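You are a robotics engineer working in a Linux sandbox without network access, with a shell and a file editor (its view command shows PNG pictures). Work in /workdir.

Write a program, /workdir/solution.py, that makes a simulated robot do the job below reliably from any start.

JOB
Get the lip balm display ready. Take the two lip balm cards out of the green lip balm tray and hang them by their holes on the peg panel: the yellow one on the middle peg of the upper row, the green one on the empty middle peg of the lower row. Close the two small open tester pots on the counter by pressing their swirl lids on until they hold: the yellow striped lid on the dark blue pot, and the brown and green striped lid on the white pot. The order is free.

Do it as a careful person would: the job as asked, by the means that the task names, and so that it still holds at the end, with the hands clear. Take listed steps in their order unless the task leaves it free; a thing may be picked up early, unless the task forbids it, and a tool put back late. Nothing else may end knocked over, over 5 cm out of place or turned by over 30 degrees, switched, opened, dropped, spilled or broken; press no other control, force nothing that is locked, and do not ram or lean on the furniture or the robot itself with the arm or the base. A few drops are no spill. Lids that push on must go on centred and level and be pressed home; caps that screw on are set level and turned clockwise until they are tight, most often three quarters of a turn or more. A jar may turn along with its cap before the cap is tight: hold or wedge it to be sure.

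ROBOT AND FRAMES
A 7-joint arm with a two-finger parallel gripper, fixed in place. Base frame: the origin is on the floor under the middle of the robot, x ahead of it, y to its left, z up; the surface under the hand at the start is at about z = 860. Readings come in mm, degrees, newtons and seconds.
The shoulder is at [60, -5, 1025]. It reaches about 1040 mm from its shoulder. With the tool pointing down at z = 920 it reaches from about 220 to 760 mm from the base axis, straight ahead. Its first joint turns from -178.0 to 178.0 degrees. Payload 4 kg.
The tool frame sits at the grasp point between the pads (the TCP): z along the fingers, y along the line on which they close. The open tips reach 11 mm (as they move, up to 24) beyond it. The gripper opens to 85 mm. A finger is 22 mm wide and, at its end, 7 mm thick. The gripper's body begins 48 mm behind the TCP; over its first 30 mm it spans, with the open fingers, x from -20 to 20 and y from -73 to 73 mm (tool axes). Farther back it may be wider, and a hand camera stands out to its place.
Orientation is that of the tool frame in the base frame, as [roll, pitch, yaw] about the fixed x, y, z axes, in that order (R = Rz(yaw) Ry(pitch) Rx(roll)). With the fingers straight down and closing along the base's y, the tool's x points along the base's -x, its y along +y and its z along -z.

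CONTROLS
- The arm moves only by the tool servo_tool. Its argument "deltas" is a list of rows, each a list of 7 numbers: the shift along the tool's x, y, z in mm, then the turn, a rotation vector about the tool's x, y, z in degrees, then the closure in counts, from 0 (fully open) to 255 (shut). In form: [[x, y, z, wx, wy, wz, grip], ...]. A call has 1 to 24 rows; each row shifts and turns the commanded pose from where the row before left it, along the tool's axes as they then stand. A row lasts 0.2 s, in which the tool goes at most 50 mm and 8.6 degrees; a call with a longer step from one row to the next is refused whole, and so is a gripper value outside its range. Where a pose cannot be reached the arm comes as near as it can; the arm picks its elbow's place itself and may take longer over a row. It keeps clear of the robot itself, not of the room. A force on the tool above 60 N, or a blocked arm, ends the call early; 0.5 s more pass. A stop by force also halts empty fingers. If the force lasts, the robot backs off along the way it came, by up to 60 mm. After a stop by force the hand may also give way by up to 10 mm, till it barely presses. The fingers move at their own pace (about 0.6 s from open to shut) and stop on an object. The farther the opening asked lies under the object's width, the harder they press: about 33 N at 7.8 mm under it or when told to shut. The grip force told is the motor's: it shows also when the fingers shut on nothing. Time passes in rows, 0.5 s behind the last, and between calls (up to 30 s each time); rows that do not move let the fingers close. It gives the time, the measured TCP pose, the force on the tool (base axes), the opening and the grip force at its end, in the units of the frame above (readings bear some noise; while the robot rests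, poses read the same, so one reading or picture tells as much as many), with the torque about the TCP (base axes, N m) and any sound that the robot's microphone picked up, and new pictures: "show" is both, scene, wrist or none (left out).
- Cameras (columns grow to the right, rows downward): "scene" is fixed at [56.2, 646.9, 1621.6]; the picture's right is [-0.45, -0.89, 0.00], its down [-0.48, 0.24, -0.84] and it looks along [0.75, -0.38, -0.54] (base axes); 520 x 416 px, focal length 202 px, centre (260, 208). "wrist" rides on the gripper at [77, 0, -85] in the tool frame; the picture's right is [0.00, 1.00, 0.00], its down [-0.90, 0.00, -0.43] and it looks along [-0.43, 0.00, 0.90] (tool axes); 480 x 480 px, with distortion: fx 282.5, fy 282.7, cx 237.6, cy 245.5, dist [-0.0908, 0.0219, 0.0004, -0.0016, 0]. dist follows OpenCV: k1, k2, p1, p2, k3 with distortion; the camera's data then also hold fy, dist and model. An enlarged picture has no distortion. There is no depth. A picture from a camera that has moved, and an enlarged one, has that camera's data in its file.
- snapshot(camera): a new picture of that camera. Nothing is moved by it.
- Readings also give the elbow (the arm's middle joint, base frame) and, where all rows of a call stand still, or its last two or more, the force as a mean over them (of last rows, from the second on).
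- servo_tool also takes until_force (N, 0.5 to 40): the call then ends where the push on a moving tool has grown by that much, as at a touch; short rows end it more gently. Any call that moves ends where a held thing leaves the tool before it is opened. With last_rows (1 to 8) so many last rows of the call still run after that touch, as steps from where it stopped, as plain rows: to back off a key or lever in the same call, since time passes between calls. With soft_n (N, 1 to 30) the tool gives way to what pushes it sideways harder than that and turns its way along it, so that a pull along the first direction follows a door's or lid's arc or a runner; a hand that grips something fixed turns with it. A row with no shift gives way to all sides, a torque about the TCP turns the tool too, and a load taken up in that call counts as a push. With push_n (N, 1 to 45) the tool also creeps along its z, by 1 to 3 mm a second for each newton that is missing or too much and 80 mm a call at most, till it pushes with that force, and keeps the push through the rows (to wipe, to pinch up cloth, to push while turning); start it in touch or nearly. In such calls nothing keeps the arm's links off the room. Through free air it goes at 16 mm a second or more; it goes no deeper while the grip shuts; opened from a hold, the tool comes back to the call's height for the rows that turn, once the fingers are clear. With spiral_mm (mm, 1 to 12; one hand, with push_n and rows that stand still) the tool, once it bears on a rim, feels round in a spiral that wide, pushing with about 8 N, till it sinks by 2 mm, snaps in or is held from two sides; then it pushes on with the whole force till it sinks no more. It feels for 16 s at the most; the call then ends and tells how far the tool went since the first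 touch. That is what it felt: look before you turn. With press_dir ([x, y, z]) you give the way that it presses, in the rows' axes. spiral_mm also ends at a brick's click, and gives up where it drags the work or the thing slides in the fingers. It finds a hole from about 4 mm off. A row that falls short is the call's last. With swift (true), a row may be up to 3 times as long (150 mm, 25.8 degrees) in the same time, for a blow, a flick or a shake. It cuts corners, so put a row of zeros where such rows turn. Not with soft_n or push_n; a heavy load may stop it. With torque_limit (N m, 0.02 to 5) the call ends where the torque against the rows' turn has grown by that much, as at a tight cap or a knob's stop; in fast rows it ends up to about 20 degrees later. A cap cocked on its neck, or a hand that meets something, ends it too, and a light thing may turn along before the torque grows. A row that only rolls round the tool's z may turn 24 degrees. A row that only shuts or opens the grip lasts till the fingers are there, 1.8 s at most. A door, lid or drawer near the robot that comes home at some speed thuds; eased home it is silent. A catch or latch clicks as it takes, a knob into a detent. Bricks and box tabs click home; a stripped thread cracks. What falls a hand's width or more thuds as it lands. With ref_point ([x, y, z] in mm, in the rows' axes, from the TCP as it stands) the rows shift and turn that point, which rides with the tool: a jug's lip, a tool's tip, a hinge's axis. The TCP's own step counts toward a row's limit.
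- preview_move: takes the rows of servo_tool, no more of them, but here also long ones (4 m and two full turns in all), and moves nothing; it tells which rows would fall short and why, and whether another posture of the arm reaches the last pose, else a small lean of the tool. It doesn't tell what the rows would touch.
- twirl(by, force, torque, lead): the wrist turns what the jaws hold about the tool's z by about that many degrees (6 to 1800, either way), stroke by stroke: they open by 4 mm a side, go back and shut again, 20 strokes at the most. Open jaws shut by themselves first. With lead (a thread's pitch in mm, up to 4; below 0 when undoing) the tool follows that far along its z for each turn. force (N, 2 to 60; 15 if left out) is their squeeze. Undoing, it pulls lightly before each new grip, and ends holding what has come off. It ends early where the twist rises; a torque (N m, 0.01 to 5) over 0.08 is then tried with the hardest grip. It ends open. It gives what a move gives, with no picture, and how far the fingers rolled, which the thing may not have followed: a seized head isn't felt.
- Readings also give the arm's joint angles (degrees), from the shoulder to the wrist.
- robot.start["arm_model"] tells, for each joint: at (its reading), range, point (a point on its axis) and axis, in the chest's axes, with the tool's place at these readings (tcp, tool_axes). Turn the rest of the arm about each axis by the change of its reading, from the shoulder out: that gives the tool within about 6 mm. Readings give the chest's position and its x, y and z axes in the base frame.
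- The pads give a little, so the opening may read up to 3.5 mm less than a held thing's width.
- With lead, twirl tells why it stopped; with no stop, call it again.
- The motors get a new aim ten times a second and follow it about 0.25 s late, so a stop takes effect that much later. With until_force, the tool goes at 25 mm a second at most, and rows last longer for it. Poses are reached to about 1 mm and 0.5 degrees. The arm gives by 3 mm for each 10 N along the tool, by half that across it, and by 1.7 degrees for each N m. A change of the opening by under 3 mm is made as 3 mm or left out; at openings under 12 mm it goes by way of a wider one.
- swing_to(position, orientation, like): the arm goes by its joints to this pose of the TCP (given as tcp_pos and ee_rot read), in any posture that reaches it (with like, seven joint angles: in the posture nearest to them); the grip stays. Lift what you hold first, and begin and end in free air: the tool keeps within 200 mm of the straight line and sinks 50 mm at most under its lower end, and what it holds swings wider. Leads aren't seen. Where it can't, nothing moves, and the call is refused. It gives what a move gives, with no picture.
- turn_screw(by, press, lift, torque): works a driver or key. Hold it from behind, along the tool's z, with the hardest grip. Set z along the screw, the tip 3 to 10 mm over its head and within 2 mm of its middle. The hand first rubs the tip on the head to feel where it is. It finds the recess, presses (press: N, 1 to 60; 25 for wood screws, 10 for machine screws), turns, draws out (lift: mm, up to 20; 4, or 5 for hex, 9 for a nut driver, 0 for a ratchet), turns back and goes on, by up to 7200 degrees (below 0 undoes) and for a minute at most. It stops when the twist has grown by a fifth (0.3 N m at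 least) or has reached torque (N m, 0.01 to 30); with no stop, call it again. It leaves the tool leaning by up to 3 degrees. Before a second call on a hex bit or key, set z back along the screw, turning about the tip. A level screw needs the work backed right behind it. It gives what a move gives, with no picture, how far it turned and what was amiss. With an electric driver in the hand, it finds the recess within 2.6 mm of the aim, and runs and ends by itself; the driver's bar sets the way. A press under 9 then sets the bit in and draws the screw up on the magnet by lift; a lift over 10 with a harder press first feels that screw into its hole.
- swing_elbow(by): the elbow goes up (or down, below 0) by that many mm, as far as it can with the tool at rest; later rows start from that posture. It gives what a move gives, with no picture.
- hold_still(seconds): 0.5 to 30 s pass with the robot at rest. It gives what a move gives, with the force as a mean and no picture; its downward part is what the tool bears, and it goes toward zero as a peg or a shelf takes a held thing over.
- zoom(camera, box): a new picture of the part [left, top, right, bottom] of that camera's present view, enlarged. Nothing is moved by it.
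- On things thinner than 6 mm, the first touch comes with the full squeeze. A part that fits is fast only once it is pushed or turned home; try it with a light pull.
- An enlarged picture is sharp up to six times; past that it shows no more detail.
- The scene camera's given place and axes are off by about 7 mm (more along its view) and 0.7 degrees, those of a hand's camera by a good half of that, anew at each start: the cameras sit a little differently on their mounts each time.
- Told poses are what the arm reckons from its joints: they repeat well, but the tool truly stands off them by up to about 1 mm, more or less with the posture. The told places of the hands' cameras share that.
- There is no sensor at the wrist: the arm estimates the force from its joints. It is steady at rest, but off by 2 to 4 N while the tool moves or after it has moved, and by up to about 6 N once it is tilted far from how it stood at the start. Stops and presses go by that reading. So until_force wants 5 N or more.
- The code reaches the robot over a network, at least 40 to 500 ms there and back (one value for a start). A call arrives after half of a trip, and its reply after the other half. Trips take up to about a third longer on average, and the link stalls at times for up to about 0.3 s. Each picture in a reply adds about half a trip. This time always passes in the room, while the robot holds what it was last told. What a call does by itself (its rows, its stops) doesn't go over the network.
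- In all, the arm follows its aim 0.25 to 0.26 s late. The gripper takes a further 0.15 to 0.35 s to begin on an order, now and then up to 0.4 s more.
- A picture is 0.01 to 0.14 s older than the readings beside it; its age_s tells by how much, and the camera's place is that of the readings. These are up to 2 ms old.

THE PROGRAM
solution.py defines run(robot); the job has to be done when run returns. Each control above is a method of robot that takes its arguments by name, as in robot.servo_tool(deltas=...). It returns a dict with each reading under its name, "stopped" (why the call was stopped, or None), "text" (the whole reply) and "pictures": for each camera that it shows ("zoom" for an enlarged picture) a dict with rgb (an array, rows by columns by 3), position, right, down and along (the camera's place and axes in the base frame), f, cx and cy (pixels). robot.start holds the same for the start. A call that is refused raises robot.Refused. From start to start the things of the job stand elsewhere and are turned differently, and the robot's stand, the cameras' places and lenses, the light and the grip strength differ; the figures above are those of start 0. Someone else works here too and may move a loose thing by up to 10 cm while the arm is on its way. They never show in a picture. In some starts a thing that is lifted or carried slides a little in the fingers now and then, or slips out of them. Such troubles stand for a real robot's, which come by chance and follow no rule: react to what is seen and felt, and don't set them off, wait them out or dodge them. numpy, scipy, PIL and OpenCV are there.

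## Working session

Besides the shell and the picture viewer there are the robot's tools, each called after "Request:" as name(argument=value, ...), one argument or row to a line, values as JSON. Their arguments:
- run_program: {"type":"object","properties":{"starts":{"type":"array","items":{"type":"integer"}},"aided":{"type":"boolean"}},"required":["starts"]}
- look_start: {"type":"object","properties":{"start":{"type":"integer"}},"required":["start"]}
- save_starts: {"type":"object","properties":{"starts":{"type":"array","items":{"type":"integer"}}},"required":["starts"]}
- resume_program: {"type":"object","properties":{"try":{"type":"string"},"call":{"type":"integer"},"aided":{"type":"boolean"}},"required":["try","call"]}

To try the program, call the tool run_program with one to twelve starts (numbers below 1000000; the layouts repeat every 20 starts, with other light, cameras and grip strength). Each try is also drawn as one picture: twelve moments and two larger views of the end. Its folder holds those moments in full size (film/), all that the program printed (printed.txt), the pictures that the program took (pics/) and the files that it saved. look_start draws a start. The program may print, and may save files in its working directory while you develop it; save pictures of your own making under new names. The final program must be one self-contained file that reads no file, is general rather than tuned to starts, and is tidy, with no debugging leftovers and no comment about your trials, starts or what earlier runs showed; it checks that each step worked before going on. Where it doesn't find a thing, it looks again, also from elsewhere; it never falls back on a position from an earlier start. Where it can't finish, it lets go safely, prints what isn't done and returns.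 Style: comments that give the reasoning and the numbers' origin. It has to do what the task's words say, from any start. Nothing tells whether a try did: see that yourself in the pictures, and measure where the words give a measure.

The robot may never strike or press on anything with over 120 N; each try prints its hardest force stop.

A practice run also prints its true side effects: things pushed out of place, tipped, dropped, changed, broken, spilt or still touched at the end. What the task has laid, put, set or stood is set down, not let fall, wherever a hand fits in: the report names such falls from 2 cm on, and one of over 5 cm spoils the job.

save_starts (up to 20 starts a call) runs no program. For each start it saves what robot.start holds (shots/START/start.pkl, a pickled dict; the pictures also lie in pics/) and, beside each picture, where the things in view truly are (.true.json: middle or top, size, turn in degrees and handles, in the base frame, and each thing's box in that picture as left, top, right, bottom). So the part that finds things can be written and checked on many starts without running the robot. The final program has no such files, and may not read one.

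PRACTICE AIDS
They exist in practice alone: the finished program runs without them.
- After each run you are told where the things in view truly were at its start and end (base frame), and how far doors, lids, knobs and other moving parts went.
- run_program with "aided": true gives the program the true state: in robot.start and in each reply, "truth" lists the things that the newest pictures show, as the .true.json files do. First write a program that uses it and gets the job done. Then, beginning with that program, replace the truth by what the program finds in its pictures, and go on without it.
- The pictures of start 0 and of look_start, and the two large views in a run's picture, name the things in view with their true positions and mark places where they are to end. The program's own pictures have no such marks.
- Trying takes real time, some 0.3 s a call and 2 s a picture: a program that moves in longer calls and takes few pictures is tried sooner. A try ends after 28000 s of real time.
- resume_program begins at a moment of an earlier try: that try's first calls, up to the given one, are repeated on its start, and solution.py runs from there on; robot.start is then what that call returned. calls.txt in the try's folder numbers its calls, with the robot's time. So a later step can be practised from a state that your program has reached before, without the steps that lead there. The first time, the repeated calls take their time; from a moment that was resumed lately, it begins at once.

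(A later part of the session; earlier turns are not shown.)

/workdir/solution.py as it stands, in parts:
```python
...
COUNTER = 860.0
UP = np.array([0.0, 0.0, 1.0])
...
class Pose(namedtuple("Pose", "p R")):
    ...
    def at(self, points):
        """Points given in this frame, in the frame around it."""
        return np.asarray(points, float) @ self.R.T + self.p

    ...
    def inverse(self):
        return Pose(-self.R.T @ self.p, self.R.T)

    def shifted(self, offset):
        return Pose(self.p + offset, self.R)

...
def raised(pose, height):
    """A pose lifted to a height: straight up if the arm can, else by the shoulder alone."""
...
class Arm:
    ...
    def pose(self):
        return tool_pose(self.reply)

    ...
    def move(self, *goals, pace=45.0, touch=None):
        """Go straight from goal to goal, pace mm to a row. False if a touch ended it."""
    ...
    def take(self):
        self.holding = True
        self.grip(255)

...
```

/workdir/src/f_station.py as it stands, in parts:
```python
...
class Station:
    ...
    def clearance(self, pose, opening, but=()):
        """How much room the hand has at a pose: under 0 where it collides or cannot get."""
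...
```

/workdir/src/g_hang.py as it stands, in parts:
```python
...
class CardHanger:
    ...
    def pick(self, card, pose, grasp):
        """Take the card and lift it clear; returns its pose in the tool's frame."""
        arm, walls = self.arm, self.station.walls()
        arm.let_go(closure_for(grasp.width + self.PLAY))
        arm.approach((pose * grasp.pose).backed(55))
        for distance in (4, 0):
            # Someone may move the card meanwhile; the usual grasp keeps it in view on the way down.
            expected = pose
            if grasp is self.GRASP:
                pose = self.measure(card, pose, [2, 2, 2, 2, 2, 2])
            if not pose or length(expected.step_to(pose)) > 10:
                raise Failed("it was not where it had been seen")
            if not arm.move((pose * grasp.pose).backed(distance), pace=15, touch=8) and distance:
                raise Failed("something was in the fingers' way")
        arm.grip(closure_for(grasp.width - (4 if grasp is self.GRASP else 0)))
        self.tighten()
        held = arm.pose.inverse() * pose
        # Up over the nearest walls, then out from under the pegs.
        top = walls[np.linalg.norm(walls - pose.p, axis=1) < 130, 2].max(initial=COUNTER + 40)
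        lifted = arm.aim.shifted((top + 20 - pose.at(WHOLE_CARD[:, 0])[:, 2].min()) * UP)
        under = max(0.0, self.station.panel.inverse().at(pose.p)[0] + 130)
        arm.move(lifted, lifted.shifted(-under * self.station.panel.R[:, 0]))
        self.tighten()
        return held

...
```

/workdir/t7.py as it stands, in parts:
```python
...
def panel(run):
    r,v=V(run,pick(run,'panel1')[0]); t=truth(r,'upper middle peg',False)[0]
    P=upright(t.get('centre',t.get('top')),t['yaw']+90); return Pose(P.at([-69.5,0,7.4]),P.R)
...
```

```bash
cd /workdir && cat src/f_station.py src/i_run.py; cat x7.py; cat build.sh final.sh dl.sh
```

```text
# ---------------------------------------------------------------- the work place

def block(x, y, z, spacing=20):
    """Points that fill a box, given by its three ranges."""
    return grid(*(np.linspace(low, high, 1 + int(np.ceil((high - low) / spacing))) for low, high in (x, y, z)))


def rim(depth, width, front, back):
    """The upper edge of an open box, with the heights of its front and back walls."""
    x, y = depth / 2, width / 2
    return mirrored(line([-x, 3, front], [-x, y, front], 6), line([-x, y, front], [x, y, back], 6),
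                    line([x, 3, back], [x, y, back], 6))


# Measured from pictures, in the panel's frame brought down to the counter: the price checker,
# its display, the shelves at the counter's left end, the back wall, the pegs, the cards on them.
FURNITURE = np.concatenate([
    block((-372, -60), (-447, -228), (30, 50)), block((-125, -50), (-450, -230), (180, 320)),
    block((-330, 136), (395, 395), (0, 700)), block((136, 136), (-350, 395), (0, 680)),
    grid(np.arange(0, 136, 15), [-220, 0, 220], [320, 500]),
    block((45, 125), (175, 265), (200, 515)), block((45, 125), (-265, -175), (200, 515)),
    block((5, 125), (-45, 45), (380, 515))])
RIMS = {"tray": rim(150, 320, 25, 60), "bin": rim(200, 170, 85, 85)}


def find_box(views, name, near, reaches, turns=(0,), stay=0.0):
    """The pose within reach of a given one at which a box's walls lie best on its colour.

    stay is what each mm or fifth of a degree costs; it settles what is out of view.
    """
    walls = np.concatenate([RIMS[name][::6, 0] * [0.95, 0.95, share] for share in (1, 0.1)])
    offsets = grid(*(span(reach, 6) for reach in reaches), [0]) @ near.R.T
    masks, best = [], []
    for view in views:
        # The bin is deep yellow, the tray green outside and brown inside.
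        rgb = cv2.GaussianBlur(view.rgb, (0, 0), 1)
        hue = yellowness(rgb) / 2 if name == "bin" else np.minimum(tint(rgb) - 0.06, 0.15 - yellowness(rgb))
        masks.append(np.clip(hue / 0.05, 0, 1))
    for yaw in turns:
        pose = near * upright([0, 0, 0], yaw)
        points = pose.at(walls) + offsets[:, None]
        shown = np.array([view.shows(points) for view in views])
        hits = shown * [sample(mask, view.pixels(points)) for view, mask in zip(views, masks)]
        scores = hits.sum((0, 2)) / (shown.sum((0, 2)) + 10) - stay * (np.linalg.norm(offsets, axis=1) + 5 * abs(yaw))
        best.append((scores.max(), pose.shifted(offsets[np.argmax(scores)])))
    return fit_outline(views, RIMS[name], max(best, key=lambda fit: fit[0])[1], [5, 5, 0, 0, 0, 3], (8, 4))[0]


class Station:
    """What is known of the counter and the things on it, and the looking that tells it."""

    def __init__(self, arm):
        self.arm = arm
        pictures = []
        arm.let_go(0)
        for angle in (-35, 10, 55):
            arm.swing(around_base(angle, 385, 1220, 22))
            pictures.append(arm.snapshot())
        arm.mount_error, arm.white = find_mount_error(pictures, arm.mount), find_white(pictures)
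        self.views, self.surveys = [arm.view(picture) for picture in pictures], 0
        self.panel, overview = self.find_panel()
        self.counter = self.panel.shifted((COUNTER - TIP_HEIGHT) * UP)
        # The tray stands in the middle of the counter, the bin behind it and more to the right.
        self.boxes = {name: find_box(self.views + [overview], name, self.counter * upright(middle), (190, 125))
                      for name, middle in (("tray", [-290, 95, 0]), ("bin", [-90, -60, 0]))}
        self.places = {kind: place for kind in (YELLOW_LID, GREEN_LID, BLUE_POT, WHITE_POT)
                       for place in self.spots(kind, self.views)[:1]}

    def find_panel(self):
        """Look over the top of the panel; the yellow card and the yellow bin stand before it."""
        yellow = [bearing(place) for view in self.views
                  for score, place in YELLOW_CARD.front.patches(view, COUNTER, 40) if score > 0.75]
        ahead = np.mean(yellow) - 15 if yellow else 0.0
        for aside in (0, -25, 25, -50):
            self.arm.swing(around_base(ahead + aside, 500, 1600, 76))
            panel, score = find_panel(self.arm.look())
            if score > 0.6:
                self.arm.travel(panel * Pose(np.array([-240.0, 0, 220]), hand_axes(0, 72)))
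                view = self.arm.look()
                panel, score = find_panel(view)
                if score > 0.85:
                    return panel, view
        raise Failed("the peg panel was not found")

    # -- room

    def within(self, place):
        """Whether a place is on the counter, left of the price checker or in front of it."""
        x, y, _ = self.counter.inverse().at(place)
        return -635 < x < 136 and y < 365 and y > (-500 if x < -380 else -225)

    def walls(self):
        return np.concatenate([pose.at(RIMS[name][:, 0] * [1, 1, share])
                               for name, pose in self.boxes.items() for share in (1, 0.7, 0.4)])

    def obstacles(self, but=()):
        rounds = [place + arc([0, 0, height], 16, spacing=45)[:, 0] for kind, place in self.places.items()
                  if kind not in but for height in ((13, 37) if kind.is_lid else (13,))]
        return np.concatenate([self.counter.at(FURNITURE), self.walls(), *rounds])

    def clearance(self, pose, opening, but=()):
        """How much room the hand has at a pose: under 0 where it collides or cannot get."""
        if joints_for(pose) is None:
            return -np.inf
        low, high = hand_boxes(opening)
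        points = pose.inverse().at(self.obstacles(but))
        points = points[np.abs(points[:, :2]).max(1) < 150, None]
        lowest = np.minimum(low * pose.R[2], high * pose.R[2]).sum(1) + pose.p[2] - COUNTER
        return np.maximum(low - points, points - high).max(-1).min(initial=lowest[1:].min())

    def free_places(self, near, radius, but=()):
        """Places with that much bare counter around them, the nearest first."""
        places = self.counter.at(block((radius - 615, -100), (-400, 350 - radius), (0, 0), 40))
        obstacles = self.obstacles(but)
        obstacles = obstacles[obstacles[:, 2] < COUNTER + 100, :2]
        free = [place for place in places if np.linalg.norm(obstacles - place[:2], axis=1).min() > radius]
        return sorted(free, key=lambda place: length(place - near))

    # -- looking

    def look_at(self, place, offset=(0, 0, 260)):
        """A picture of a place from an offset (outwards, left, up), or from as near as is safe."""
        camera = upright(np.r_[place[:2], COUNTER], bearing(place)).at(offset)
        inwards = self.counter.at([-400, 40, max(offset[2], 260)]) - camera
        for share in np.arange(0, 1, 0.08):
            eye = upright(camera + share * inwards, bearing(camera + share * inwards))
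            ahead, left, up = eye.inverse().at(place)
            roll, slant = np.degrees(np.arctan2([left, ahead], [-up, np.hypot(left, up)]))
            # The camera looks 25 degrees farther down than the fingers point.
            for pitch in slant + np.array([28, 13, 0, 40]):
                axes = eye.R @ turn("x", roll) @ hand_axes(0, pitch)
                pose = Pose(eye.p - axes @ self.arm.mount.p, axes)
                # A fallen card may stand on end, 125 mm high.
                pose = pose.shifted(max(0.0, COUNTER + 140 - pose.p[2]) * UP)
                if not strain(pose) and self.clearance(pose, 85) > 20:
                    self.arm.approach(pose)
                    return self.arm.look()
        self.arm.rest()
        return self.arm.look()

    def survey(self):
        """New pictures of the whole work place, each time from elsewhere."""
        self.surveys += 1
        offset = (0, (0, 80, -80)[self.surveys % 3], 340)
        self.arm.let_go(0)
        self.views = [self.look_at(self.counter.at([x, y, 0]), offset)
                      for x, y in ((-100, -60), (-100, 180), (-480, 170), (-480, -170))]
        # The boxes are light, and may have been nudged or moved.
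        self.boxes = {name: find_box(self.views, name, known, (102, 102), span(18, 6), 0.0006)
                      for name, known in self.boxes.items()}
        print(" walls", [(pose.p, heading(pose.R[:, 0])) for pose in self.boxes.values()])
        return self.views

    def spots(self, kind, views):
        """Places that look like a lid or pot of that kind, the likeliest first."""
        found = [spot for view in views for spot in spot_round_things(view)[kind] if self.within(spot[1])]
        return [place for _, place in sorted(found, key=lambda spot: -spot[0])]


# ---------------------------------------------------------------- the job

def attempt(station, step, things, tries=6):
    """Do one step, starting it afresh after each mishap. Returns why it failed, or None."""
    arm, mishap = station.arm, None
    for _ in range(tries):
        try:
            if isinstance(mishap, Slipped) and isinstance(things[0], Card):
                station.survey()
            return step(*things)
        except (Failed, arm.robot.Refused) as failure:
            mishap = failure
            print(f"{things[0].name}: {mishap}")
            arm.withdraw()
            if isinstance(mishap, Hopeless):
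                break
    return mishap


def run(robot):
    arm = Arm(robot)
    try:
        station = Station(arm)
    except Failed as failure:
        print(f"Nothing is done: {failure}.")
        return
    hanger, closer = CardHanger(station), PotCloser(station)
    # The upper card goes first, so that nothing is carried over the lower one.
    steps = [("hang the yellow card", hanger.hang, (YELLOW_CARD,)),
             ("hang the green card", hanger.hang, (GREEN_CARD,)),
             ("close the dark blue pot", closer.close, (YELLOW_LID, BLUE_POT)),
             ("close the white pot", closer.close, (GREEN_LID, WHITE_POT))]
    for name, step, things in steps:
        failure = attempt(station, step, things)
        print(f"Not done: {name} ({failure})." if failure else f"Done: {name}.")
    with suppress(Failed):
        arm.travel(around_base(0, 400, 1200, 22))
# drop loop for cards
DROPS=3
def _run(robot):
    arm=Arm(robot); station=Station(arm); hanger=CardHanger(station)
    rng=np.random.default_rng(int(abs(robot.start['pictures']['wrist']['rgb'].sum()))%100000); left=[0]; name=['']
    move=Arm.move; plan_=[None]
    def hook(n,k):
        st=[f.name for f in traceback.extract_stack()]
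        if n=='servo_tool' and left[0]>0 and arm.holding and 'travel' in st and st[st.index('travel')-1]=='hang':
            rows=k['deltas']; i=len(rows) if rng.random()<.45 else int(rng.integers(1,len(rows))); left[0]-=1
            rows=rows[:i]+[[*r[:6],80] for r in rows[i:i+2]]
            rows=rows[:22]+[[0,0,0,0,0,0,80]]*(2 if i>=len(rows) else 0)
            print('DROP at row',i,'of',len(k['deltas'])); plan_[0]=True
            return dict(k,deltas=rows)
    robot.hook=hook
    sv=Station.survey
    def survey(self):
        SPY.T.pop(name[0],None); r=sv(self); t=SPY.T.get(name[0])
        print('LIES',t and (self.counter.inverse().at(t['centre']).round(),'yaw',round(t['yaw']+90-heading(self.counter.R[:,0])),'tilt',t['tilt']), 'bin',self.counter.inverse().at(self.boxes['bin'].p)[:2].round()); return r
    Station.survey=survey
    for card,nm in ((YELLOW_CARD,'lemon lip balm'),(GREEN_CARD,'mint lip balm')):
        left[0]=DROPS; name[0]=nm
        for _ in range(DROPS+1):
            n=left[0]; f=attempt(station,hanger.hang,(card,),tries=4)
            if not f or n==left[0]: break
            station.survey()
        print('RESULT',card.name,f,'drops',DROPS-left[0])
        if f: break
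#!/bin/bash
# dev build; optional extra file(s)
cd /workdir; cat src/[a-i]_*.py dev_tail.py "$@" > solution.py; python -m pyflakes solution.py 2>/dev/null | grep -v "multiple imports\|redefinition\|inject\|imported but" ; python -c "import ast;ast.parse(open('solution.py').read())"
#!/bin/bash
cd /workdir; cat src/0_doc.py src/[a-i]_*.py | grep -v '^\s*print(" ' > solution.py; python -m pyflakes solution.py 2>/dev/null; python -c "import ast;ast.parse(open('solution.py').read())"; wc -l solution.py
for d in runs/$1_*; do echo "== $d"; grep -v '^ \|slipped out\|^DROP' $d/log.txt | sed 's/array//; s/ card//; s/bin .*//; s/[]\.,()[]//g; s/.yaw.//; s/.tilt.//; s/  */ /g; s/LIES//' | uniq | cut -c1-90 | tr '\n' '|'; echo; done
```

```bash
cd /workdir && cat src/h_close.py
```

```text
# ---------------------------------------------------------------- closing the pots

class PotCloser:
    """Takes a lid by its rim, sets it on its pot and presses it home from above."""

    # The closure for an opening of 52 mm; lids and pots are 32 mm wide.
    OPEN = 100
    # Heights of the lid's rim over the counter: carried, on the pot's neck, and home.
    CARRIED, ON_NECK, HOME = 18.0, 13.0, 9.4

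    def __init__(self, station):
        self.station, self.arm, self.places = station, station.arm, station.places
        self.snapped = {}

    def close(self, lid, pot):
        arm, places = self.arm, self.places
        if not self.locate_on_pot(lid, pot):
            self.locate(lid)
        try:
            if pot in places and length(places[lid] - places[pot]) < 31:
                grasp = self.hover_over_pot(lid, pot)
            else:
                grasp = self.put_on(lid, pot)
                self.snapped[lid] = self.press(pot, grasp)
            if not self.holds(lid, grasp):
                self.snapped[lid] = False
                self.put_aside(lid, self.station.free_places(places[pot], 60, (lid,))[0])
                raise Failed("the lid did not hold")
            self.set_down(lid, grasp.shifted(-2 * UP))
        except Slipped:
            places[lid] = self.under_tips(arm.pose)
            raise

    # -- finding

    def locate(self, kind):
        """Look closely at the likeliest places, and survey anew if it is at none of them."""
        station = self.station
        for again in range(3):
            if again:
                station.survey()
            last_seen = [self.places.pop(kind)] if kind in self.places else []
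            for centre in apart(last_seen + station.spots(kind, station.views), 40)[:3]:
                for place in station.spots(kind, [station.look_at(centre, (40, 0, 240))])[:2]:
                    view = self.arm.zoom(place, 70)
                    place, support = fit_round(view, LID_EDGES if kind.is_lid else POT_EDGES, place, 12)
                    print(" round", kind.name, place, round(support, 2), getattr(identify_round(view, place), "name", None))
                    if support > 0.6 and identify_round(view, place) is kind:
                        self.places[kind] = place
                        return
        raise Hopeless(f"the {kind.name} was not found")

    def locate_on_pot(self, lid, pot):
        """After a slip near its pot a lid may sit or lean on it. True if it does."""
        places = self.places
        if lid not in places or pot not in places or length(places[lid] - places[pot]) > 55:
            return False
        middle = find_swirl(self.station.look_at(places[pot], (40, 0, 240)), places[pot])
        print(" on pot", middle, places[pot])
        if middle is not None:
            # A lid that has gone over the neck shows up to 4 mm off, a leaning one 8 mm or more.
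            places[lid] = middle if length(middle - places[pot]) > 6 else places[pot]
        return middle is not None

    # -- handling

    @staticmethod
    def rim_grasp(place, yaw, lean):
        """Closed on a lid the finger tips are 23.5 mm beyond the TCP; they end 2.7 mm over its rim."""
        return Pose(place + 2.7 * UP, hand_axes(yaw, -lean)).backed(23.5)

    @staticmethod
    def under_tips(pose):
        return np.r_[pose.at([0, 0, 23.5])[:2], COUNTER]

    def choose_grasps(self, kinds, but=(), slant=(0, 0, 0)):
        """Poses of the hand at lids or pots, turned to where the fingers have room.

        Near the base the hand has to lean back. It leans alike at all, so the lid stays level.
        A lid that slants off its pot is taken across that direction.
        """
        for lean in (0, 6, 12, 18):
            grasps = []
            for kind in kinds:
                place, options = self.places[kind], []
                for aside in range(-120, 121, 15):
                    pose = self.rim_grasp(place, bearing(place) + aside, lean)
                    room = min(self.station.clearance(pose.shifted(up * UP), 52, (kind, *but)) for up in (0, 100))
                    worth = min(room, 15) - abs(aside) / 60 - abs(pose.R[:, 1] @ slant)
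                    options += [(worth, pose)] if room > -3 else []
                grasps += [max(options, key=lambda option: option[0])[1]] if options else []
            if len(grasps) == len(kinds):
                return grasps
        raise Failed("the hand has no room at the lid or the pot")

    def hover_over_pot(self, lid, pot):
        """Go over a lid that lies on its pot; returns the pose for taking it."""
        slant = self.places[lid] - self.places[pot]
        grasp = self.choose_grasps([lid], (lid, pot), slant)[0]
        # Half off the pot, its edge is down on the counter, and the fingers pass beside the pot.
        grasp = grasp.shifted(0.15 * slant if length(slant) > 15 else self.HOME * UP)
        self.arm.let_go(self.OPEN)
        self.arm.travel(grasp.shifted(40 * UP))
        return grasp

    def put_on(self, lid, pot):
        """Leave the lid over the pot's neck; returns the pose for holding it there."""
        self.locate(pot)
        at_lid, at_pot = self.choose_grasps([lid, pot])
        held = self.pick(lid, at_lid)
        self.carry(at_pot.shifted(self.CARRIED * UP), (lid, pot))
        try:
            self.enter(pot, held)
        except Failed:
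            if self.arm.holding:
                self.put_aside(lid, self.places[lid])
            raise
        self.places[lid] = self.places[pot]
        self.arm.let_go(self.OPEN)
        return self.arm.pose.shifted((self.HOME - self.rim_height(held)) * UP)

    def pick(self, lid, grasp):
        """Take the lid; returns its pose in the tool's frame."""
        arm, place = self.arm, self.places[lid]
        arm.let_go(self.OPEN)
        arm.travel(grasp.shifted(45 * UP))
        # Someone may move the lid meanwhile, so it is looked at before each step.
        for step in ("down", "shut"):
            seen, support = fit_round(arm.zoom(place + 10 * UP, 50), LID_EDGES, place, 4)
            print(" lid", seen, round(support, 2))
            if support < 0.55 or step == "down" and not arm.move(grasp.shifted(seen - place), pace=10, touch=8):
                raise Failed("the lid was not where it had been seen")
        arm.take()
        seen, support = fit_round(arm.zoom(seen + 10 * UP, 50), LID_EDGES, seen, 5)
        print(" gripped", seen, round(support, 2))
        held = arm.pose.inverse() * upright(seen, heading(arm.pose.R[:, 0]))
        arm.move(arm.aim.shifted(self.CARRIED * UP), pace=10)
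        return held

    def carry(self, goal, but):
        """Go no higher than the things on the way call for."""
        ends = [self.arm.aim, goal]
        way = arc_between(*ends, spacing=15)
        # The lid stands out 5 mm from the fingers.
        needed = min(9.0, *(self.station.clearance(pose, 32, but) - 0.5 for pose in ends))
        for rise in (0, 15, 30, 60, 110):
            if all(self.station.clearance(pose.shifted(rise * UP), 32, but) > needed for pose in way):
                break
        print(" carry", rise)
        self.arm.travel(goal, goal.p[2] + rise)

    def rim_height(self, held):
        return self.arm.pose.at(held.p)[2] - COUNTER

    def enter(self, pot, held):
        """Set the lid over the pot's neck, which takes it only within 0.7 mm of the middle.

        Camera and arm are together about that far off, so light taps feel for the place.
        The height of a tap tells whether the lid went in; a miss rules out its spot.
        """
        arm = self.arm
        errors = grid(span(2.4, 0.2), span(2.4, 0.2), [0])
        odds = np.exp(-0.5 * (errors ** 2).sum(1) / 0.7 ** 2)
        for _ in range(20):
            expected = arm.pose.at(held.p)
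            view = arm.zoom(expected, 50)
            rim, rim_support = fit_round(view, LID_EDGES, expected, 3)
            place, support = fit_round(view, POT_WALL, self.places[pot], 2)
            if support < 0.7:
                place, support = fit_round(view, POT_WALL, self.places[pot], 8)
            print(" enter", rim - expected, round(rim_support, 2), place, round(support, 2))
            if support < 0.55:
                raise Failed("the pot was not where it had been seen")
            if rim_support < 0.4 or length(rim - expected) > 1.3:
                raise Failed("the lid slid in the fingers")
            self.places[pot] = place
            centred = arm.pose.p + place + (self.ON_NECK + 2.5) * UP - rim
            goal = centred + errors[np.argmax(odds)]
            # The joints stick by up to 0.6 mm, so it is the measured pose that is steered.
            for _ in range(3):
                over = arm.aim.shifted(goal - arm.pose.p)
                arm.move(over.shifted(3 * UP), over, pace=6)
                if length((goal - arm.pose.p)[:2]) < 0.5:
                    break
            tried = (arm.pose.p - centred) * [1, 1, 0]
            arm.move(arm.aim.shifted((self.HOME - 4 - self.rim_height(held)) * UP), pace=1.5, touch=5)
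            print(" tap", round(self.rim_height(held), 1), errors[np.argmax(odds)], tried)
            if self.rim_height(held) < self.ON_NECK - 1.2:
                return
            odds *= 1 - 0.85 * np.exp(-(np.linalg.norm(errors - tried, axis=1) / 0.7) ** 4)
        raise Failed("the lid did not go over the pot's neck")

    def press(self, pot, grasp):
        """Press on the lid's tip, 27 mm over its rim, with the shut fingers; True if it snaps.

        Pushed by its flanks, it would slide in the grip. Each step adds about 7 N; lids take
        45 N at most, and one that gives way by more than its seat allows has tipped.
        """
        arm, snapped = self.arm, False
        arm.move(grasp.shifted(34 * UP), pace=15)
        seat = self.places[pot] + (self.HOME + 1) * UP
        rim, support = fit_round(arm.zoom(seat + 10 * UP, 50), LID_EDGES, seat, 4)
        print(" seated", rim - seat, round(support, 2))
        if support < 0.45 or length(rim - seat) > 3:
            raise Failed("the lid did not stay on the pot")
        arm.grip(255)
        arm.move(grasp.shifted(18 * UP), pace=3, touch=5)
        touched = arm.pose.p[2]
        for _ in range(10):
            snapped = "snap" in arm.heard
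            if snapped or arm.reply["ft_force"][2] > 46 or arm.pose.p[2] < touched - 5:
                break
            arm.move(arm.aim.shifted(-3.5 * UP), pace=2)
        arm.move(grasp.shifted(34 * UP), pace=15)
        arm.grip(self.OPEN)
        return snapped

    def holds(self, lid, grasp):
        """A light pull: a lid that holds takes its pot along."""
        arm = self.arm
        if not arm.move(grasp, pace=10, touch=8):
            raise Failed("something was in the fingers' way")
        arm.take()
        before, place = arm.pose, self.under_tips(arm.pose)
        arm.move(arm.aim.shifted(12 * UP), pace=6)
        view = arm.zoom(place + 15 * UP, 50)
        left, lifted = (fit_round(view, POT_WALL, at, 2.5)[1] for at in (place, place + arm.pose.p - before.p))
        print(" holds", left, lifted, self.snapped.get(lid))
        # Under its lid the white pot may be hard to make out; left behind, it is plain to see.
        return lifted > max(left, 0.75) or self.snapped.get(lid) and left < 0.7

    def put_aside(self, lid, place):
        """Take a held lid off the pot and set it down."""
        arm = self.arm
        arm.move(arm.aim.shifted(6 * UP))
        self.places[lid] = place
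        goal = self.choose_grasps([lid])[0]
        self.carry(goal.shifted((self.CARRIED + 6) * UP), (lid,))
        self.set_down(lid, goal.shifted(-2 * UP))

    def set_down(self, lid, lowest):
        arm = self.arm
        arm.move(lowest, pace=2.5, touch=5)
        self.places[lid] = self.under_tips(arm.pose)
        arm.let_go(self.OPEN)
        arm.move(arm.aim.shifted(60 * UP), pace=20)
```

```bash
cd /workdir && cp -r src old/src_070 && python - <<'E'
import re
p='src/g_hang.py'; s=open(p).read()
s=s.replace("""        under = max(0.0, self.station.panel.inverse().at(pose.p)[0] + 130)
        arm.move(lifted, lifted.shifted(-under * self.station.panel.R[:, 0]))
""","""        arm.move(lifted, lifted.shifted(self.station.way_out(pose.p)))
""")
s=s.replace("""        arm.take()
        arm.move(raised(goal, goal.p[2] + 170), pace=20)
""","""        arm.take()
        # The card reaches 165 mm beyond the TCP. It goes up until that end is over the bin's
        # rim, or as far as the pegs allow and the rest of the way out from under them.
        height = COUNTER + 110 - 165 * goal.R[2, 2]
        lifted = raised(goal, height)
        if self.station.clearance(lifted, 0) < 10:
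            lifted = goal.shifted(100 * UP)
        arm.move(lifted, raised(lifted.shifted(self.station.way_out(pose.p)), height), pace=20)
""")
open(p,'w').write(s)
p='src/f_station.py'; s=open(p).read()
s=s.replace("""    def free_places(self""","""    def way_out(self, place):
        \"\"\"The shift that takes a card at that place out from under the pegs.\"\"\"
        return -max(0.0, self.panel.inverse().at(place)[0] + 130) * self.panel.R[:, 0]

    def free_places(self""")
open(p,'w').write(s)
E
./build.sh x7.py; grep -n "way_out" solution.py
```

```text
969:    def way_out(self, place):
1201:        arm.move(lifted, lifted.shifted(self.station.way_out(pose.p)))
1272:        arm.move(lifted, raised(lifted.shifted(self.station.way_out(pose.p)), height), pace=20)
```

Request:
run_program(
  starts=[220,221,228],
)

```text
start 220: the program ran to its end; ended at 197 s after 78 calls; force stops 0; side effects: none; picture: runs/071_start220/film.png
truly, at the start (base frame, mm): lemon lip balm middle [490.0, 385.0, 880.0], turned -89.0 degrees; upper middle peg top [868.0, 160.0, 1360.0], turned -90.0 degrees; mint lip balm middle [490.0, 283.0, 880.0], turned -89.0 degrees; lower middle peg top [845.0, 160.0, 1180.0], turned -90.0 degrees; lemon lip balm tester middle [348.0, 312.0, 866.0], turned -24.0 degrees; mint lip balm tester middle [265.0, 88.0, 866.0], turned -31.0 degrees; price checker switch middle [456.0, -112.0, 899.0], turned to 12.0 degrees (shut -12.0, open 12.0); void key middle [456.0, -190.0, 898.0], slid to -0.0 (shut 0.0, open 3.0); clear key middle [456.0, -250.0, 898.0], slid to -0.0 (shut 0.0, open 3.0); mint swirl lid middle [310.0, 0.0, 873.0], turned -90.0 degrees; returns bin middle [720.0, 108.0, 902.0], turned -90.0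 degrees; mint lip balm middle [864.0, -60.0, 1307.0], turned -90.0 degrees; label printer lid middle [648.0, -450.0, 950.0], turned to -0.0 degrees (shut 0.0, open 110.0); lip balm tray middle [490.0, 278.0, 890.0], turned -90.0 degrees
truly, at the end (base frame, mm): lemon lip balm middle [745.0, 95.0, 879.0], turned -167.0 degrees; upper middle peg top [868.0, 160.0, 1360.0], turned -90.0 degrees; mint lip balm middle [490.0, 283.0, 880.0], turned -89.0 degrees; lower middle peg top [845.0, 160.0, 1180.0], turned -90.0 degrees; lemon lip balm tester middle [348.0, 312.0, 866.0], turned -24.0 degrees; mint lip balm tester middle [265.0, 88.0, 866.0], turned -31.0 degrees; returns bin middle [723.0, 106.0, 902.0], turned -90.0 degrees; lip balm tray middle [490.0, 278.0, 890.0], turned -90.0 degrees; mint lip balm middle [864.0, -60.0, 1307.0], turned -90.0 degrees; lemon lip balm middle [910.0, 160.0, 1307.0], turned -90.0 degrees; lemon lip balm middle [864.0, 380.0, 1127.0], turned -90.0 degrees; mint lip balm middle [910.0, -60.0, 1307.0], turned -90.0 degrees; lemon lip balm middle [910.0, 380.0, 1127.0], turned -90.0 degrees; mint swirl lid middle [310.0, 0.0, 873.0], turned -90.0 degrees; lemon lip balm middle [864.0, 380.0, 1307.0], turned -90.0 degrees
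truly, parts that move: price checker switch turns from -12 (shut) to 12 (open) degrees: 12 at the start, 12 to 12 on the way, 12 at the end; void key slides from 0 (shut) to 3 (open) mm: -0 at the start, -0 to -0 on the way, -0 at the end; clear key slides from 0 (shut) to 3 (open) mm: -0 at the start, -0 to -0 on the way, -0 at the end; label printer lid turns from 0 (shut) to 110 (open) degrees: -0 at the start, -0 to -0 on the way, -0 at the end; print key slides from 0 (shut) to 3 (open) mm: -0 at the start, -0 to -0 on the way, -0 at the end
t lies face down where the hand has no room
LIES None bin [-77. -52.]
yellow card: it lies face down where the hand has no room
RESULT yellow card it lies face down where the hand has no room drops 1
 calls 78 t 196.5

start 221: the program ran to its end; ended at 900 s after 404 calls; force stops 0; side effects: tester tipped; tester on the floor; tester was pushed out of place; balm was dropped, not set down; balm was dropped, not set down; picture: runs/071_start221/film.png
truly, at the start (base frame, mm): lemon lip balm middle [435.0, 337.0, 880.0], turned -89.0 degrees; upper middle peg top [868.0, 160.0, 1360.0], turned -90.0 degrees; mint lip balm middle [435.0, 235.0, 880.0], turned -89.0 degrees; lower middle peg top [845.0, 160.0, 1180.0], turned -90.0 degrees; lemon lip balm tester middle [301.0, 195.0, 866.0], turned -24.0 degrees; mint lip balm tester middle [259.0, 38.0, 866.0], turned -40.0 degrees; price checker switch middle [456.0, -112.0, 899.0], turned to 12.0 degrees (shut -12.0, open 12.0); mint swirl lid middle [310.0, 0.0, 873.0], turned -90.0 degrees; void key middle [456.0, -190.0, 898.0], slid to -0.0 (shut 0.0, open 3.0); clear key middle [456.0, -250.0, 898.0], slid to -0.0 (shut 0.0, open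 3.0); lip balm tray middle [435.0, 230.0, 890.0], turned -90.0 degrees; returns bin middle [665.0, 60.0, 902.0], turned -90.0 degrees
truly, at the end (base frame, mm): lemon lip balm middle [832.0, 160.0, 1307.0], turned -90.0 degrees; upper middle peg top [868.0, 160.0, 1360.0], turned -90.0 degrees; mint lip balm middle [842.0, 160.0, 1127.0], turned -91.0 degrees; lower middle peg top [845.0, 160.0, 1180.0], turned -90.0 degrees; mint lip balm tester middle [259.0, 38.0, 866.0], turned -40.0 degrees; lemon lip balm middle [910.0, 160.0, 1307.0], turned -90.0 degrees; lemon lip balm middle [864.0, 380.0, 1127.0], turned -90.0 degrees; returns bin middle [664.0, 58.0, 902.0], turned -90.0 degrees; lemon lip balm middle [910.0, 380.0, 1127.0], turned -90.0 degrees; mint lip balm middle [864.0, -60.0, 1307.0], turned -90.0 degrees; lemon lip balm middle [864.0, 380.0, 1307.0], turned -90.0 degrees; mint lip balm middle [910.0, -60.0, 1307.0], turned -90.0 degrees; lip balm tray middle [435.0, 230.0, 890.0], turned -90.0 degrees
truly, parts that move: price checker switch turns from -12 (shut) to 12 (open) degrees: 12 at the start, 12 to 12 on the way, 12 at the end; void key slides from 0 (shut) to 3 (open) mm: -0 at the start, -0 to -0 on the way, -0 at the end; clear key slides from 0 (shut) to 3 (open) mm: -0 at the start, -0 to -0 on the way, -0 at the end; label printer lid turns from 0 (shut) to 110 (open) degrees: -0 at the start, -0 to -0 on the way, -0 at the end; print key slides from 0 (shut) to 3 (open) mm: -0 at the start, -0 to -0 on the way, -0 at the end; top stock chest drawer slides from 0 (shut) to 615 (open) mm: 0 at the start, 0 to 0 on the way, 0 at the end; second stock chest drawer slides from 0 (shut) to 615 (open) mm: 0 at the start, 0 to 0 on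 the way, 0 at the end; left counter cupboard door turns from 0 (shut) to 108 (open) degrees: 0 at the start, 0 to 0 on the way, 0 at the end
DROP at row 4 of 12
green card: it slipped out of the fingers
LIES None bin [-136. -106.]
RESULT green card None drops 3
 calls 404 t 899.6

start 228: the program ran to its end; ended at 806 s after 357 calls; force stops 0; side effects: balm was dropped, not set down; balm was dropped, not set down; picture: runs/071_start228/film.png
truly, at the start (base frame, mm): lemon lip balm middle [641.0, -52.0, 880.0], turned -134.0 degrees; upper middle peg top [762.0, -465.0, 1360.0], turned -135.0 degrees; mint lip balm middle [569.0, -124.0, 880.0], turned -134.0 degrees; lower middle peg top [746.0, -449.0, 1180.0], turned -135.0 degrees; lemon lip balm tester middle [485.0, -31.0, 866.0], turned 176.0 degrees; mint lip balm tester middle [404.0, -120.0, 866.0], turned 96.0 degrees; lemon swirl lid middle [523.0, 85.0, 873.0], turned -135.0 degrees; mint swirl lid middle [255.0, -184.0, 873.0], turned -135.0 degrees; lip balm tray middle [566.0, -127.0, 890.0], turned -135.0 degrees
truly, at the end (base frame, mm): lemon lip balm middle [734.0, -437.0, 1307.0], turned -135.0 degrees; upper middle peg top [762.0, -465.0, 1360.0], turned -135.0 degrees; mint lip balm middle [743.0, -446.0, 1127.0], turned -135.0 degrees; lower middle peg top [746.0, -449.0, 1180.0], turned -135.0 degrees; lemon lip balm tester middle [485.0, -31.0, 866.0], turned 176.0 degrees; mint lip balm tester middle [404.0, -120.0, 866.0], turned 96.0 degrees; lemon lip balm middle [792.0, -495.0, 1307.0], turned -135.0 degrees; lemon lip balm middle [915.0, -307.0, 1127.0], turned -135.0 degrees; returns bin middle [586.0, -436.0, 902.0], turned -124.0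 degrees; lemon lip balm middle [948.0, -340.0, 1127.0], turned -135.0 degrees; mint lip balm middle [604.0, -618.0, 1307.0], turned -135.0 degrees; lemon lip balm middle [915.0, -307.0, 1307.0], turned -135.0 degrees; mint lip balm middle [636.0, -651.0, 1307.0], turned -135.0 degrees; lemon lip balm middle [948.0, -340.0, 1307.0], turned -135.0 degrees; lip balm tray middle [566.0, -127.0, 890.0], turned -135.0 degrees
truly, parts that move: price checker switch turns from -12 (shut) to 12 (open) degrees: 12 at the start, 12 to 12 on the way, 12 at the end; void key slides from 0 (shut) to 3 (open) mm: -0 at the start, -0 to -0 on the way, -0 at the end; clear key slides from 0 (shut) to 3 (open) mm: -0 at the start, -0 to -0 on the way, -0 at the end
DROP at row 5 of 16
green card: it slipped out of the fingers
LIES None bin [ -79. -108.]
RESULT green card None drops 3
 calls 357 t 806.0
```

```bash
cd /workdir && ./dl.sh 071; grep -v "^ card\|^ spot" runs/071_start221/log.txt | cut -c1-170 | head -70; ls runs/071_start221 | head -20
```

```text
  1 __init__ servo t0.9 p[370.4, -48.5, 1129.8] r[179.7, 0.0, 180.0] F[-0.2, 0.0, 0.2] w85.1 g0.0 q[97, -28, 70, 93, 27, 97, 154]   
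  2 __init__ swing t9.7 p[375.2, -221.2, 1220.0] r[179.9, -21.9, -35.0] F[-0.1, 2.7, 0.0] w85.1 g0.1 q[-34, -5, 1, 84, 0, 80, 0]   
  3 __init__ snapshot
  4 __init__ swing t13.4 p[438.8, 67.2, 1219.8] r[180.0, -21.8, 10.0] F[1.5, -1.7, -0.6] w85.1 g0.1 q[7, -5, -2, 83, 0, 80, 1]   
  5 __init__ snapshot
  6 __init__ swing t17.0 p[280.0, 315.6, 1219.6] r[-180.0, -21.9, 55.1] F[0.6, 1.4, -0.4] w85.1 g0.1 q[53, -5, -2, 84, 0, 80, 0]   
  7 __init__ snapshot
  8 find_panel swing t21.0 p[552.5, 84.6, 1600.0] r[-179.5, -76.1, 9.6] F[0.1, 0.5, 0.5] w85.1 g0.0 q[20, -2, 10, 46, 0, 61, 0]   
  9 find_panel snapshot
  10 find_panel servo t24.0 p[559.5, 165.4, 1587.6] r[-179.6, -72.0, -0.8] F[-0.4, -0.7, 0.7] w85.1 g0.1 q[42, 9, 4, 31, 36, 76, -24]   
  11 find_panel snapshot
  12 find_peg servo t38.3 p[730.5, 128.5, 1326.5] r[179.6, -55.1, -0.1] F[0.5, -0.7, 1.8] w85.1 g0.0 q[21, 18, 6, 57, 15, 52, -20]   
  13 find_peg zoom
  14 find_peg servo t40.2 p[730.1, 164.6, 1327.6] r[-179.9, -55.2, -0.3] F[1.9, -0.4, -0.3] w85.1 g0.1 q[25, 20, 7, 54, 18, 54, -24]   
  15 find_peg zoom
  16 find_peg servo t42.1 p[730.3, 198.7, 1327.3] r[-180.0, -55.1, -0.3] F[1.5, -0.7, 0.3] w85.1 g0.1 q[29, 22, 7, 51, 20, 56, -28]   
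  17 find_peg zoom
 peg [ 797.4  160.2 1368.8] 0.7628205128205128
  18 approach servo t54.0 p[414.9, 319.7, 1010.2] r[-179.1, -28.1, 41.3] F[2.0, 0.7, 1.0] w85.1 g0.1 q[31, 9, -12, 112, 3, 32, -3]   
  19 look_at snapshot
 room 7.721769920026986
  20 pick servo t56.6 p[415.3, 319.6, 1010.4] r[-179.1, -28.1, 41.2] F[1.9, 0.7, 1.0] w61.2 g0.0 q[31, 9, -12, 112, 3, 32, -3]   
  21 approach servo t59.7 p[410.1, 338.5, 942.5] r[179.6, -0.2, 1.0] F[1.2, -1.2, 1.7] w61.2 g0.0 q[42, 30, -3, 87, 2, 64, -45]   
  22 measure snapshot
  23 pick servo t63.3 p[410.6, 337.2, 892.4] r[180.0, 0.0, 1.0] F[-0.2, 1.1, 1.4] w61.2 g0.0 q[42, 33, -2, 92, 1, 56, -44]   
  24 measure snapshot
  25 pick servo t65.0 p[410.5, 337.2, 887.7] r[180.0, 0.0, 1.0] F[0.2, 1.1, 2.1] w61.2 g0.0 q[42, 33, -2, 92, 1, 55, -44]   
  26 pick servo t66.5 p[410.5, 337.3, 888.0] r[180.0, 0.0, 1.0] F[0.0, 1.2, 2.4] w46.9 g9.7 q[42, 33, -2, 92, 1, 55, -44]   
  27 pick servo t68.2 p[410.4, 337.0, 964.4] r[180.0, 0.0, 1.0] F[-0.1, 1.1, -1.5] w46.9 g9.5 q[42, 28, -2, 85, 1, 67, -44]   
DROP at row 16 of 16
  28 hang servo t73.1 p[696.1, 160.4, 1352.2] r[179.7, -55.0, -0.1] F[-1.1, -1.4, 0.4] w58.7 g0.2 q[28, 16, 8, 55, 18, 57, -24]  HEARD thud 
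yellow card: it slipped out of the fingers
  29 withdraw servo t74.6 p[696.1, 160.5, 1352.1] r[179.7, -55.0, -0.1] F[-1.0, -1.4, 0.3] w68.9 g0.0 q[28, 16, 8, 55, 18, 57, -24]   
  30 withdraw servo t76.1 p[646.3, 160.4, 1386.1] r[179.7, -55.0, 0.0] F[1.6, -1.6, -0.9] w68.9 g0.1 q[31, 11, 8, 55, 21, 63, -25]   
  31 withdraw swing t77.3 p[646.8, 160.2, 1386.1] r[179.7, -55.0, -0.1] F[1.6, -2.0, 0.2] w68.9 g0.0 q[31, 11, 8, 55, 21, 63, -25]   
  32 survey servo t78.8 p[646.2, 161.0, 1386.4] r[179.7, -55.0, -0.1] F[1.0, -2.0, -0.2] w84.7 g0.1 q[31, 11, 8, 55, 21, 63, -25]   
  33 approach servo t81.7 p[664.0, 150.0, 1093.8] r[165.4, -25.8, 22.6] F[1.2, -0.3, 1.9] w84.7 g0.1 q[23, 24, 4, 74, 14, 56, -6]   
  34 look_at snapshot
  35 approach servo t85.6 p[652.3, 376.7, 1093.4] r[165.4, -25.8, 40.9] F[0.4, -1.3, -0.4] w84.7 g0.0 q[37, 36, -2, 54, 16, 64, -5]   
  36 look_at snapshot
  37 approach servo t90.3 p[264.5, 344.5, 1094.0] r[165.5, -24.6, 69.0] F[0.5, 0.8, -0.5] w84.7 g0.1 q[54, -4, -15, 109, 17, 53, -11]   
  38 look_at snapshot
  39 approach servo t94.1 p[293.5, 42.6, 1094.8] r[166.4, -23.4, 21.8] F[1.5, 0.8, 2.4] w84.7 g0.1 q[36, -28, 1, 123, 21, 67, -22]   
  40 look_at snapshot
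 walls [(array([434.2, 228.6, 860. ]), 0.8005292059030291), (array([664.3,  60.1, 860. ]), -1.1315641785275454)]
LIES None bin [-135. -104.]
  41 approach servo t115.9 p[683.8, 325.9, 1007.6] r[172.4, -31.7, 32.6] F[-1.5, 0.2, -1.8] w84.7 g0.1 q[34, 35, 8, 74, 3, 40, -1]   
  42 look_at snapshot
 pinch [ 0.2  0.7 -0.7] 40 90
  43 pinch servo t120.6 p[683.8, 326.0, 1007.6] r[172.4, -31.7, 32.6] F[-1.1, 0.4, -2.4] w40.0 g0.0 q[34, 35, 8, 74, 3, 40, -1]   
  44 approach servo t124.2 p[666.2, 260.5, 933.9] r[-135.1, 0.1, -19.0] F[1.0, 2.1, -1.0] w40.0 g0.1 q[-3, 44, -16, 83, -46, 43, 6]   
  45 pinch servo t126.9 p[676.5, 291.2, 902.3] r[-135.1, 0.1, -18.9] F[-2.5, -1.5, 2.5] w40.0 g0.0 q[0, 48, -16, 81, -46, 39, 6]   
  46 pinch servo t130.4 p[676.2, 291.0, 972.6] r[-135.2, 0.1, -18.9] F[-0.5, 2.2, -2.4] w0.9 g17.3 q[2, 42, -13, 77, -43, 46, -2]   
  47 take servo t131.4 p[676.2, 290.9, 972.5] r[-135.2, 0.2, -18.9] F[-0.3, 2.2, -2.4] w0.9 g17.6 q[1, 42, -13, 77, -43, 46, -2]   
  48 pinch servo t134.2 p[625.7, 290.4, 1087.2] r[-135.1, -0.1, -19.0] F[1.2, 0.7, 0.7] w0.9 g17.7 q[2, 29, -12, 78, -40, 55, -12]   
  49 rest servo t135.4 p[625.9, 290.6, 1086.8] r[-135.1, 0.0, -18.9] F[0.9, 1.0, 0.6] w0.9 g17.6 q[2, 29, -11, 78, -40, 55, -12]   
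  50 glide servo t138.1 p[402.5, 175.6, 1220.4] r[-180.0, -22.0, 27.2] F[1.3, 1.0, -0.3] w0.9 g17.1 q[12, -5, -12, 83, -2, 80, 2]   
  51 rest swing t139.8 p[401.9, 176.6, 1219.6] r[-179.9, -22.0, 27.2] F[0.8, -0.2, 0.3] w0.9 g17.2 q[27, -5, 0, 84, 0, 80, 0]   
  52 glide servo t143.2 p[333.5, -62.4, 1081.0] r[119.9, -0.2, -25.5] F[1.7, -0.1, -1.2] w0.9 g17.5 q[30, 23, 7, 101, 34, 104, -54]   
  53 approach servo t145.0 p[333.3, -62.8, 954.4] r[120.0, -0.2, -25.4] F[0.4, -1.3, 1.4] w0.9 g17.4 q[29, 36, 7, 109, 32, 87, -65]   
  54 turn_over servo t147.9 p[333.9, -61.6, 916.3] r[119.3, -0.1, -25.5] F[2.8, 0.4, 4.5] w2.0 g18.2 q[30, 41, 7, 110, 32, 82, -68]   
  55 turn_over servo t150.4 p[333.7, -62.2, 917.2] r[118.7, -0.1, -25.4] F[0.7, -2.3, 0.2] w44.9 g0.0 q[30, 41, 7, 110, 32, 82, -68]   
  56 turn_over servo t152.8 p[359.4, -7.1, 949.8] r[119.9, -0.2, -25.3] F[0.1, -3.6, -2.3] w44.9 g0.1 q[33, 40, 6, 100, 28, 93, -66]   
  57 rest servo t154.2 p[359.8, -7.6, 1080.0] r[120.2, -0.2, -25.3] F[0.2, -2.7, -1.5] w44.9 g0.0 q[34, 29, 6, 91, 31, 110, -55]   
  58 glide servo t157.5 p[445.0, -9.6, 1220.1] r[179.9, -21.9, -1.3] F[-0.2, -0.1, -0.8] w44.9 g0.0 q[9, -6, 9, 84, 1, 80, -1]   
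  59 rest swing t159.1 p[444.9, -9.4, 1220.0] r[179.8, -21.9, -1.3] F[-0.4, -0.3, -1.4] w44.9 g0.1 q[2, -5, 3, 84, 0, 80, 0]   
  60 turn_over servo t160.6 p[444.8, -9.4, 1219.9] r[179.8, -21.9, -1.3] F[-0.4, -0.2, -1.4] w84.7 g0.0 q[2, -5, 3, 84, 0, 80, 0]   
  61 approach servo t163.5 p[282.9, -105.6, 1009.7] r[179.8, -28.1, -25.2] F[3.3, -0.3, -0.2] w84.7 g0.1 q[-15, -27, 5, 139, 7, 40, -9]   
  62 look_at snapshot
  63 approach servo t166.2 p[318.8, -118.6, 1009.7] r[179.8, -28.0, -24.6] F[-0.7, 0.1, 0.6] w84.7 g0.0 q[-14, -20, 7, 136, 7, 36, -8]   
003___init__.pkl
005___init__.pkl
007___init__.pkl
009_find_panel.pkl
011_find_panel.pkl
013_find_peg.pkl
015_find_peg.pkl
017_find_peg.pkl
019_look_at.pkl
022_measure.pkl
024_measure.pkl
034_look_at.pkl
036_look_at.pkl
038_look_at.pkl
040_look_at.pkl
042_look_at.pkl
062_look_at.pkl
064_look_at.pkl
071_measure.pkl
073_measure.pklbash: ./dl.sh: Permission denied
```

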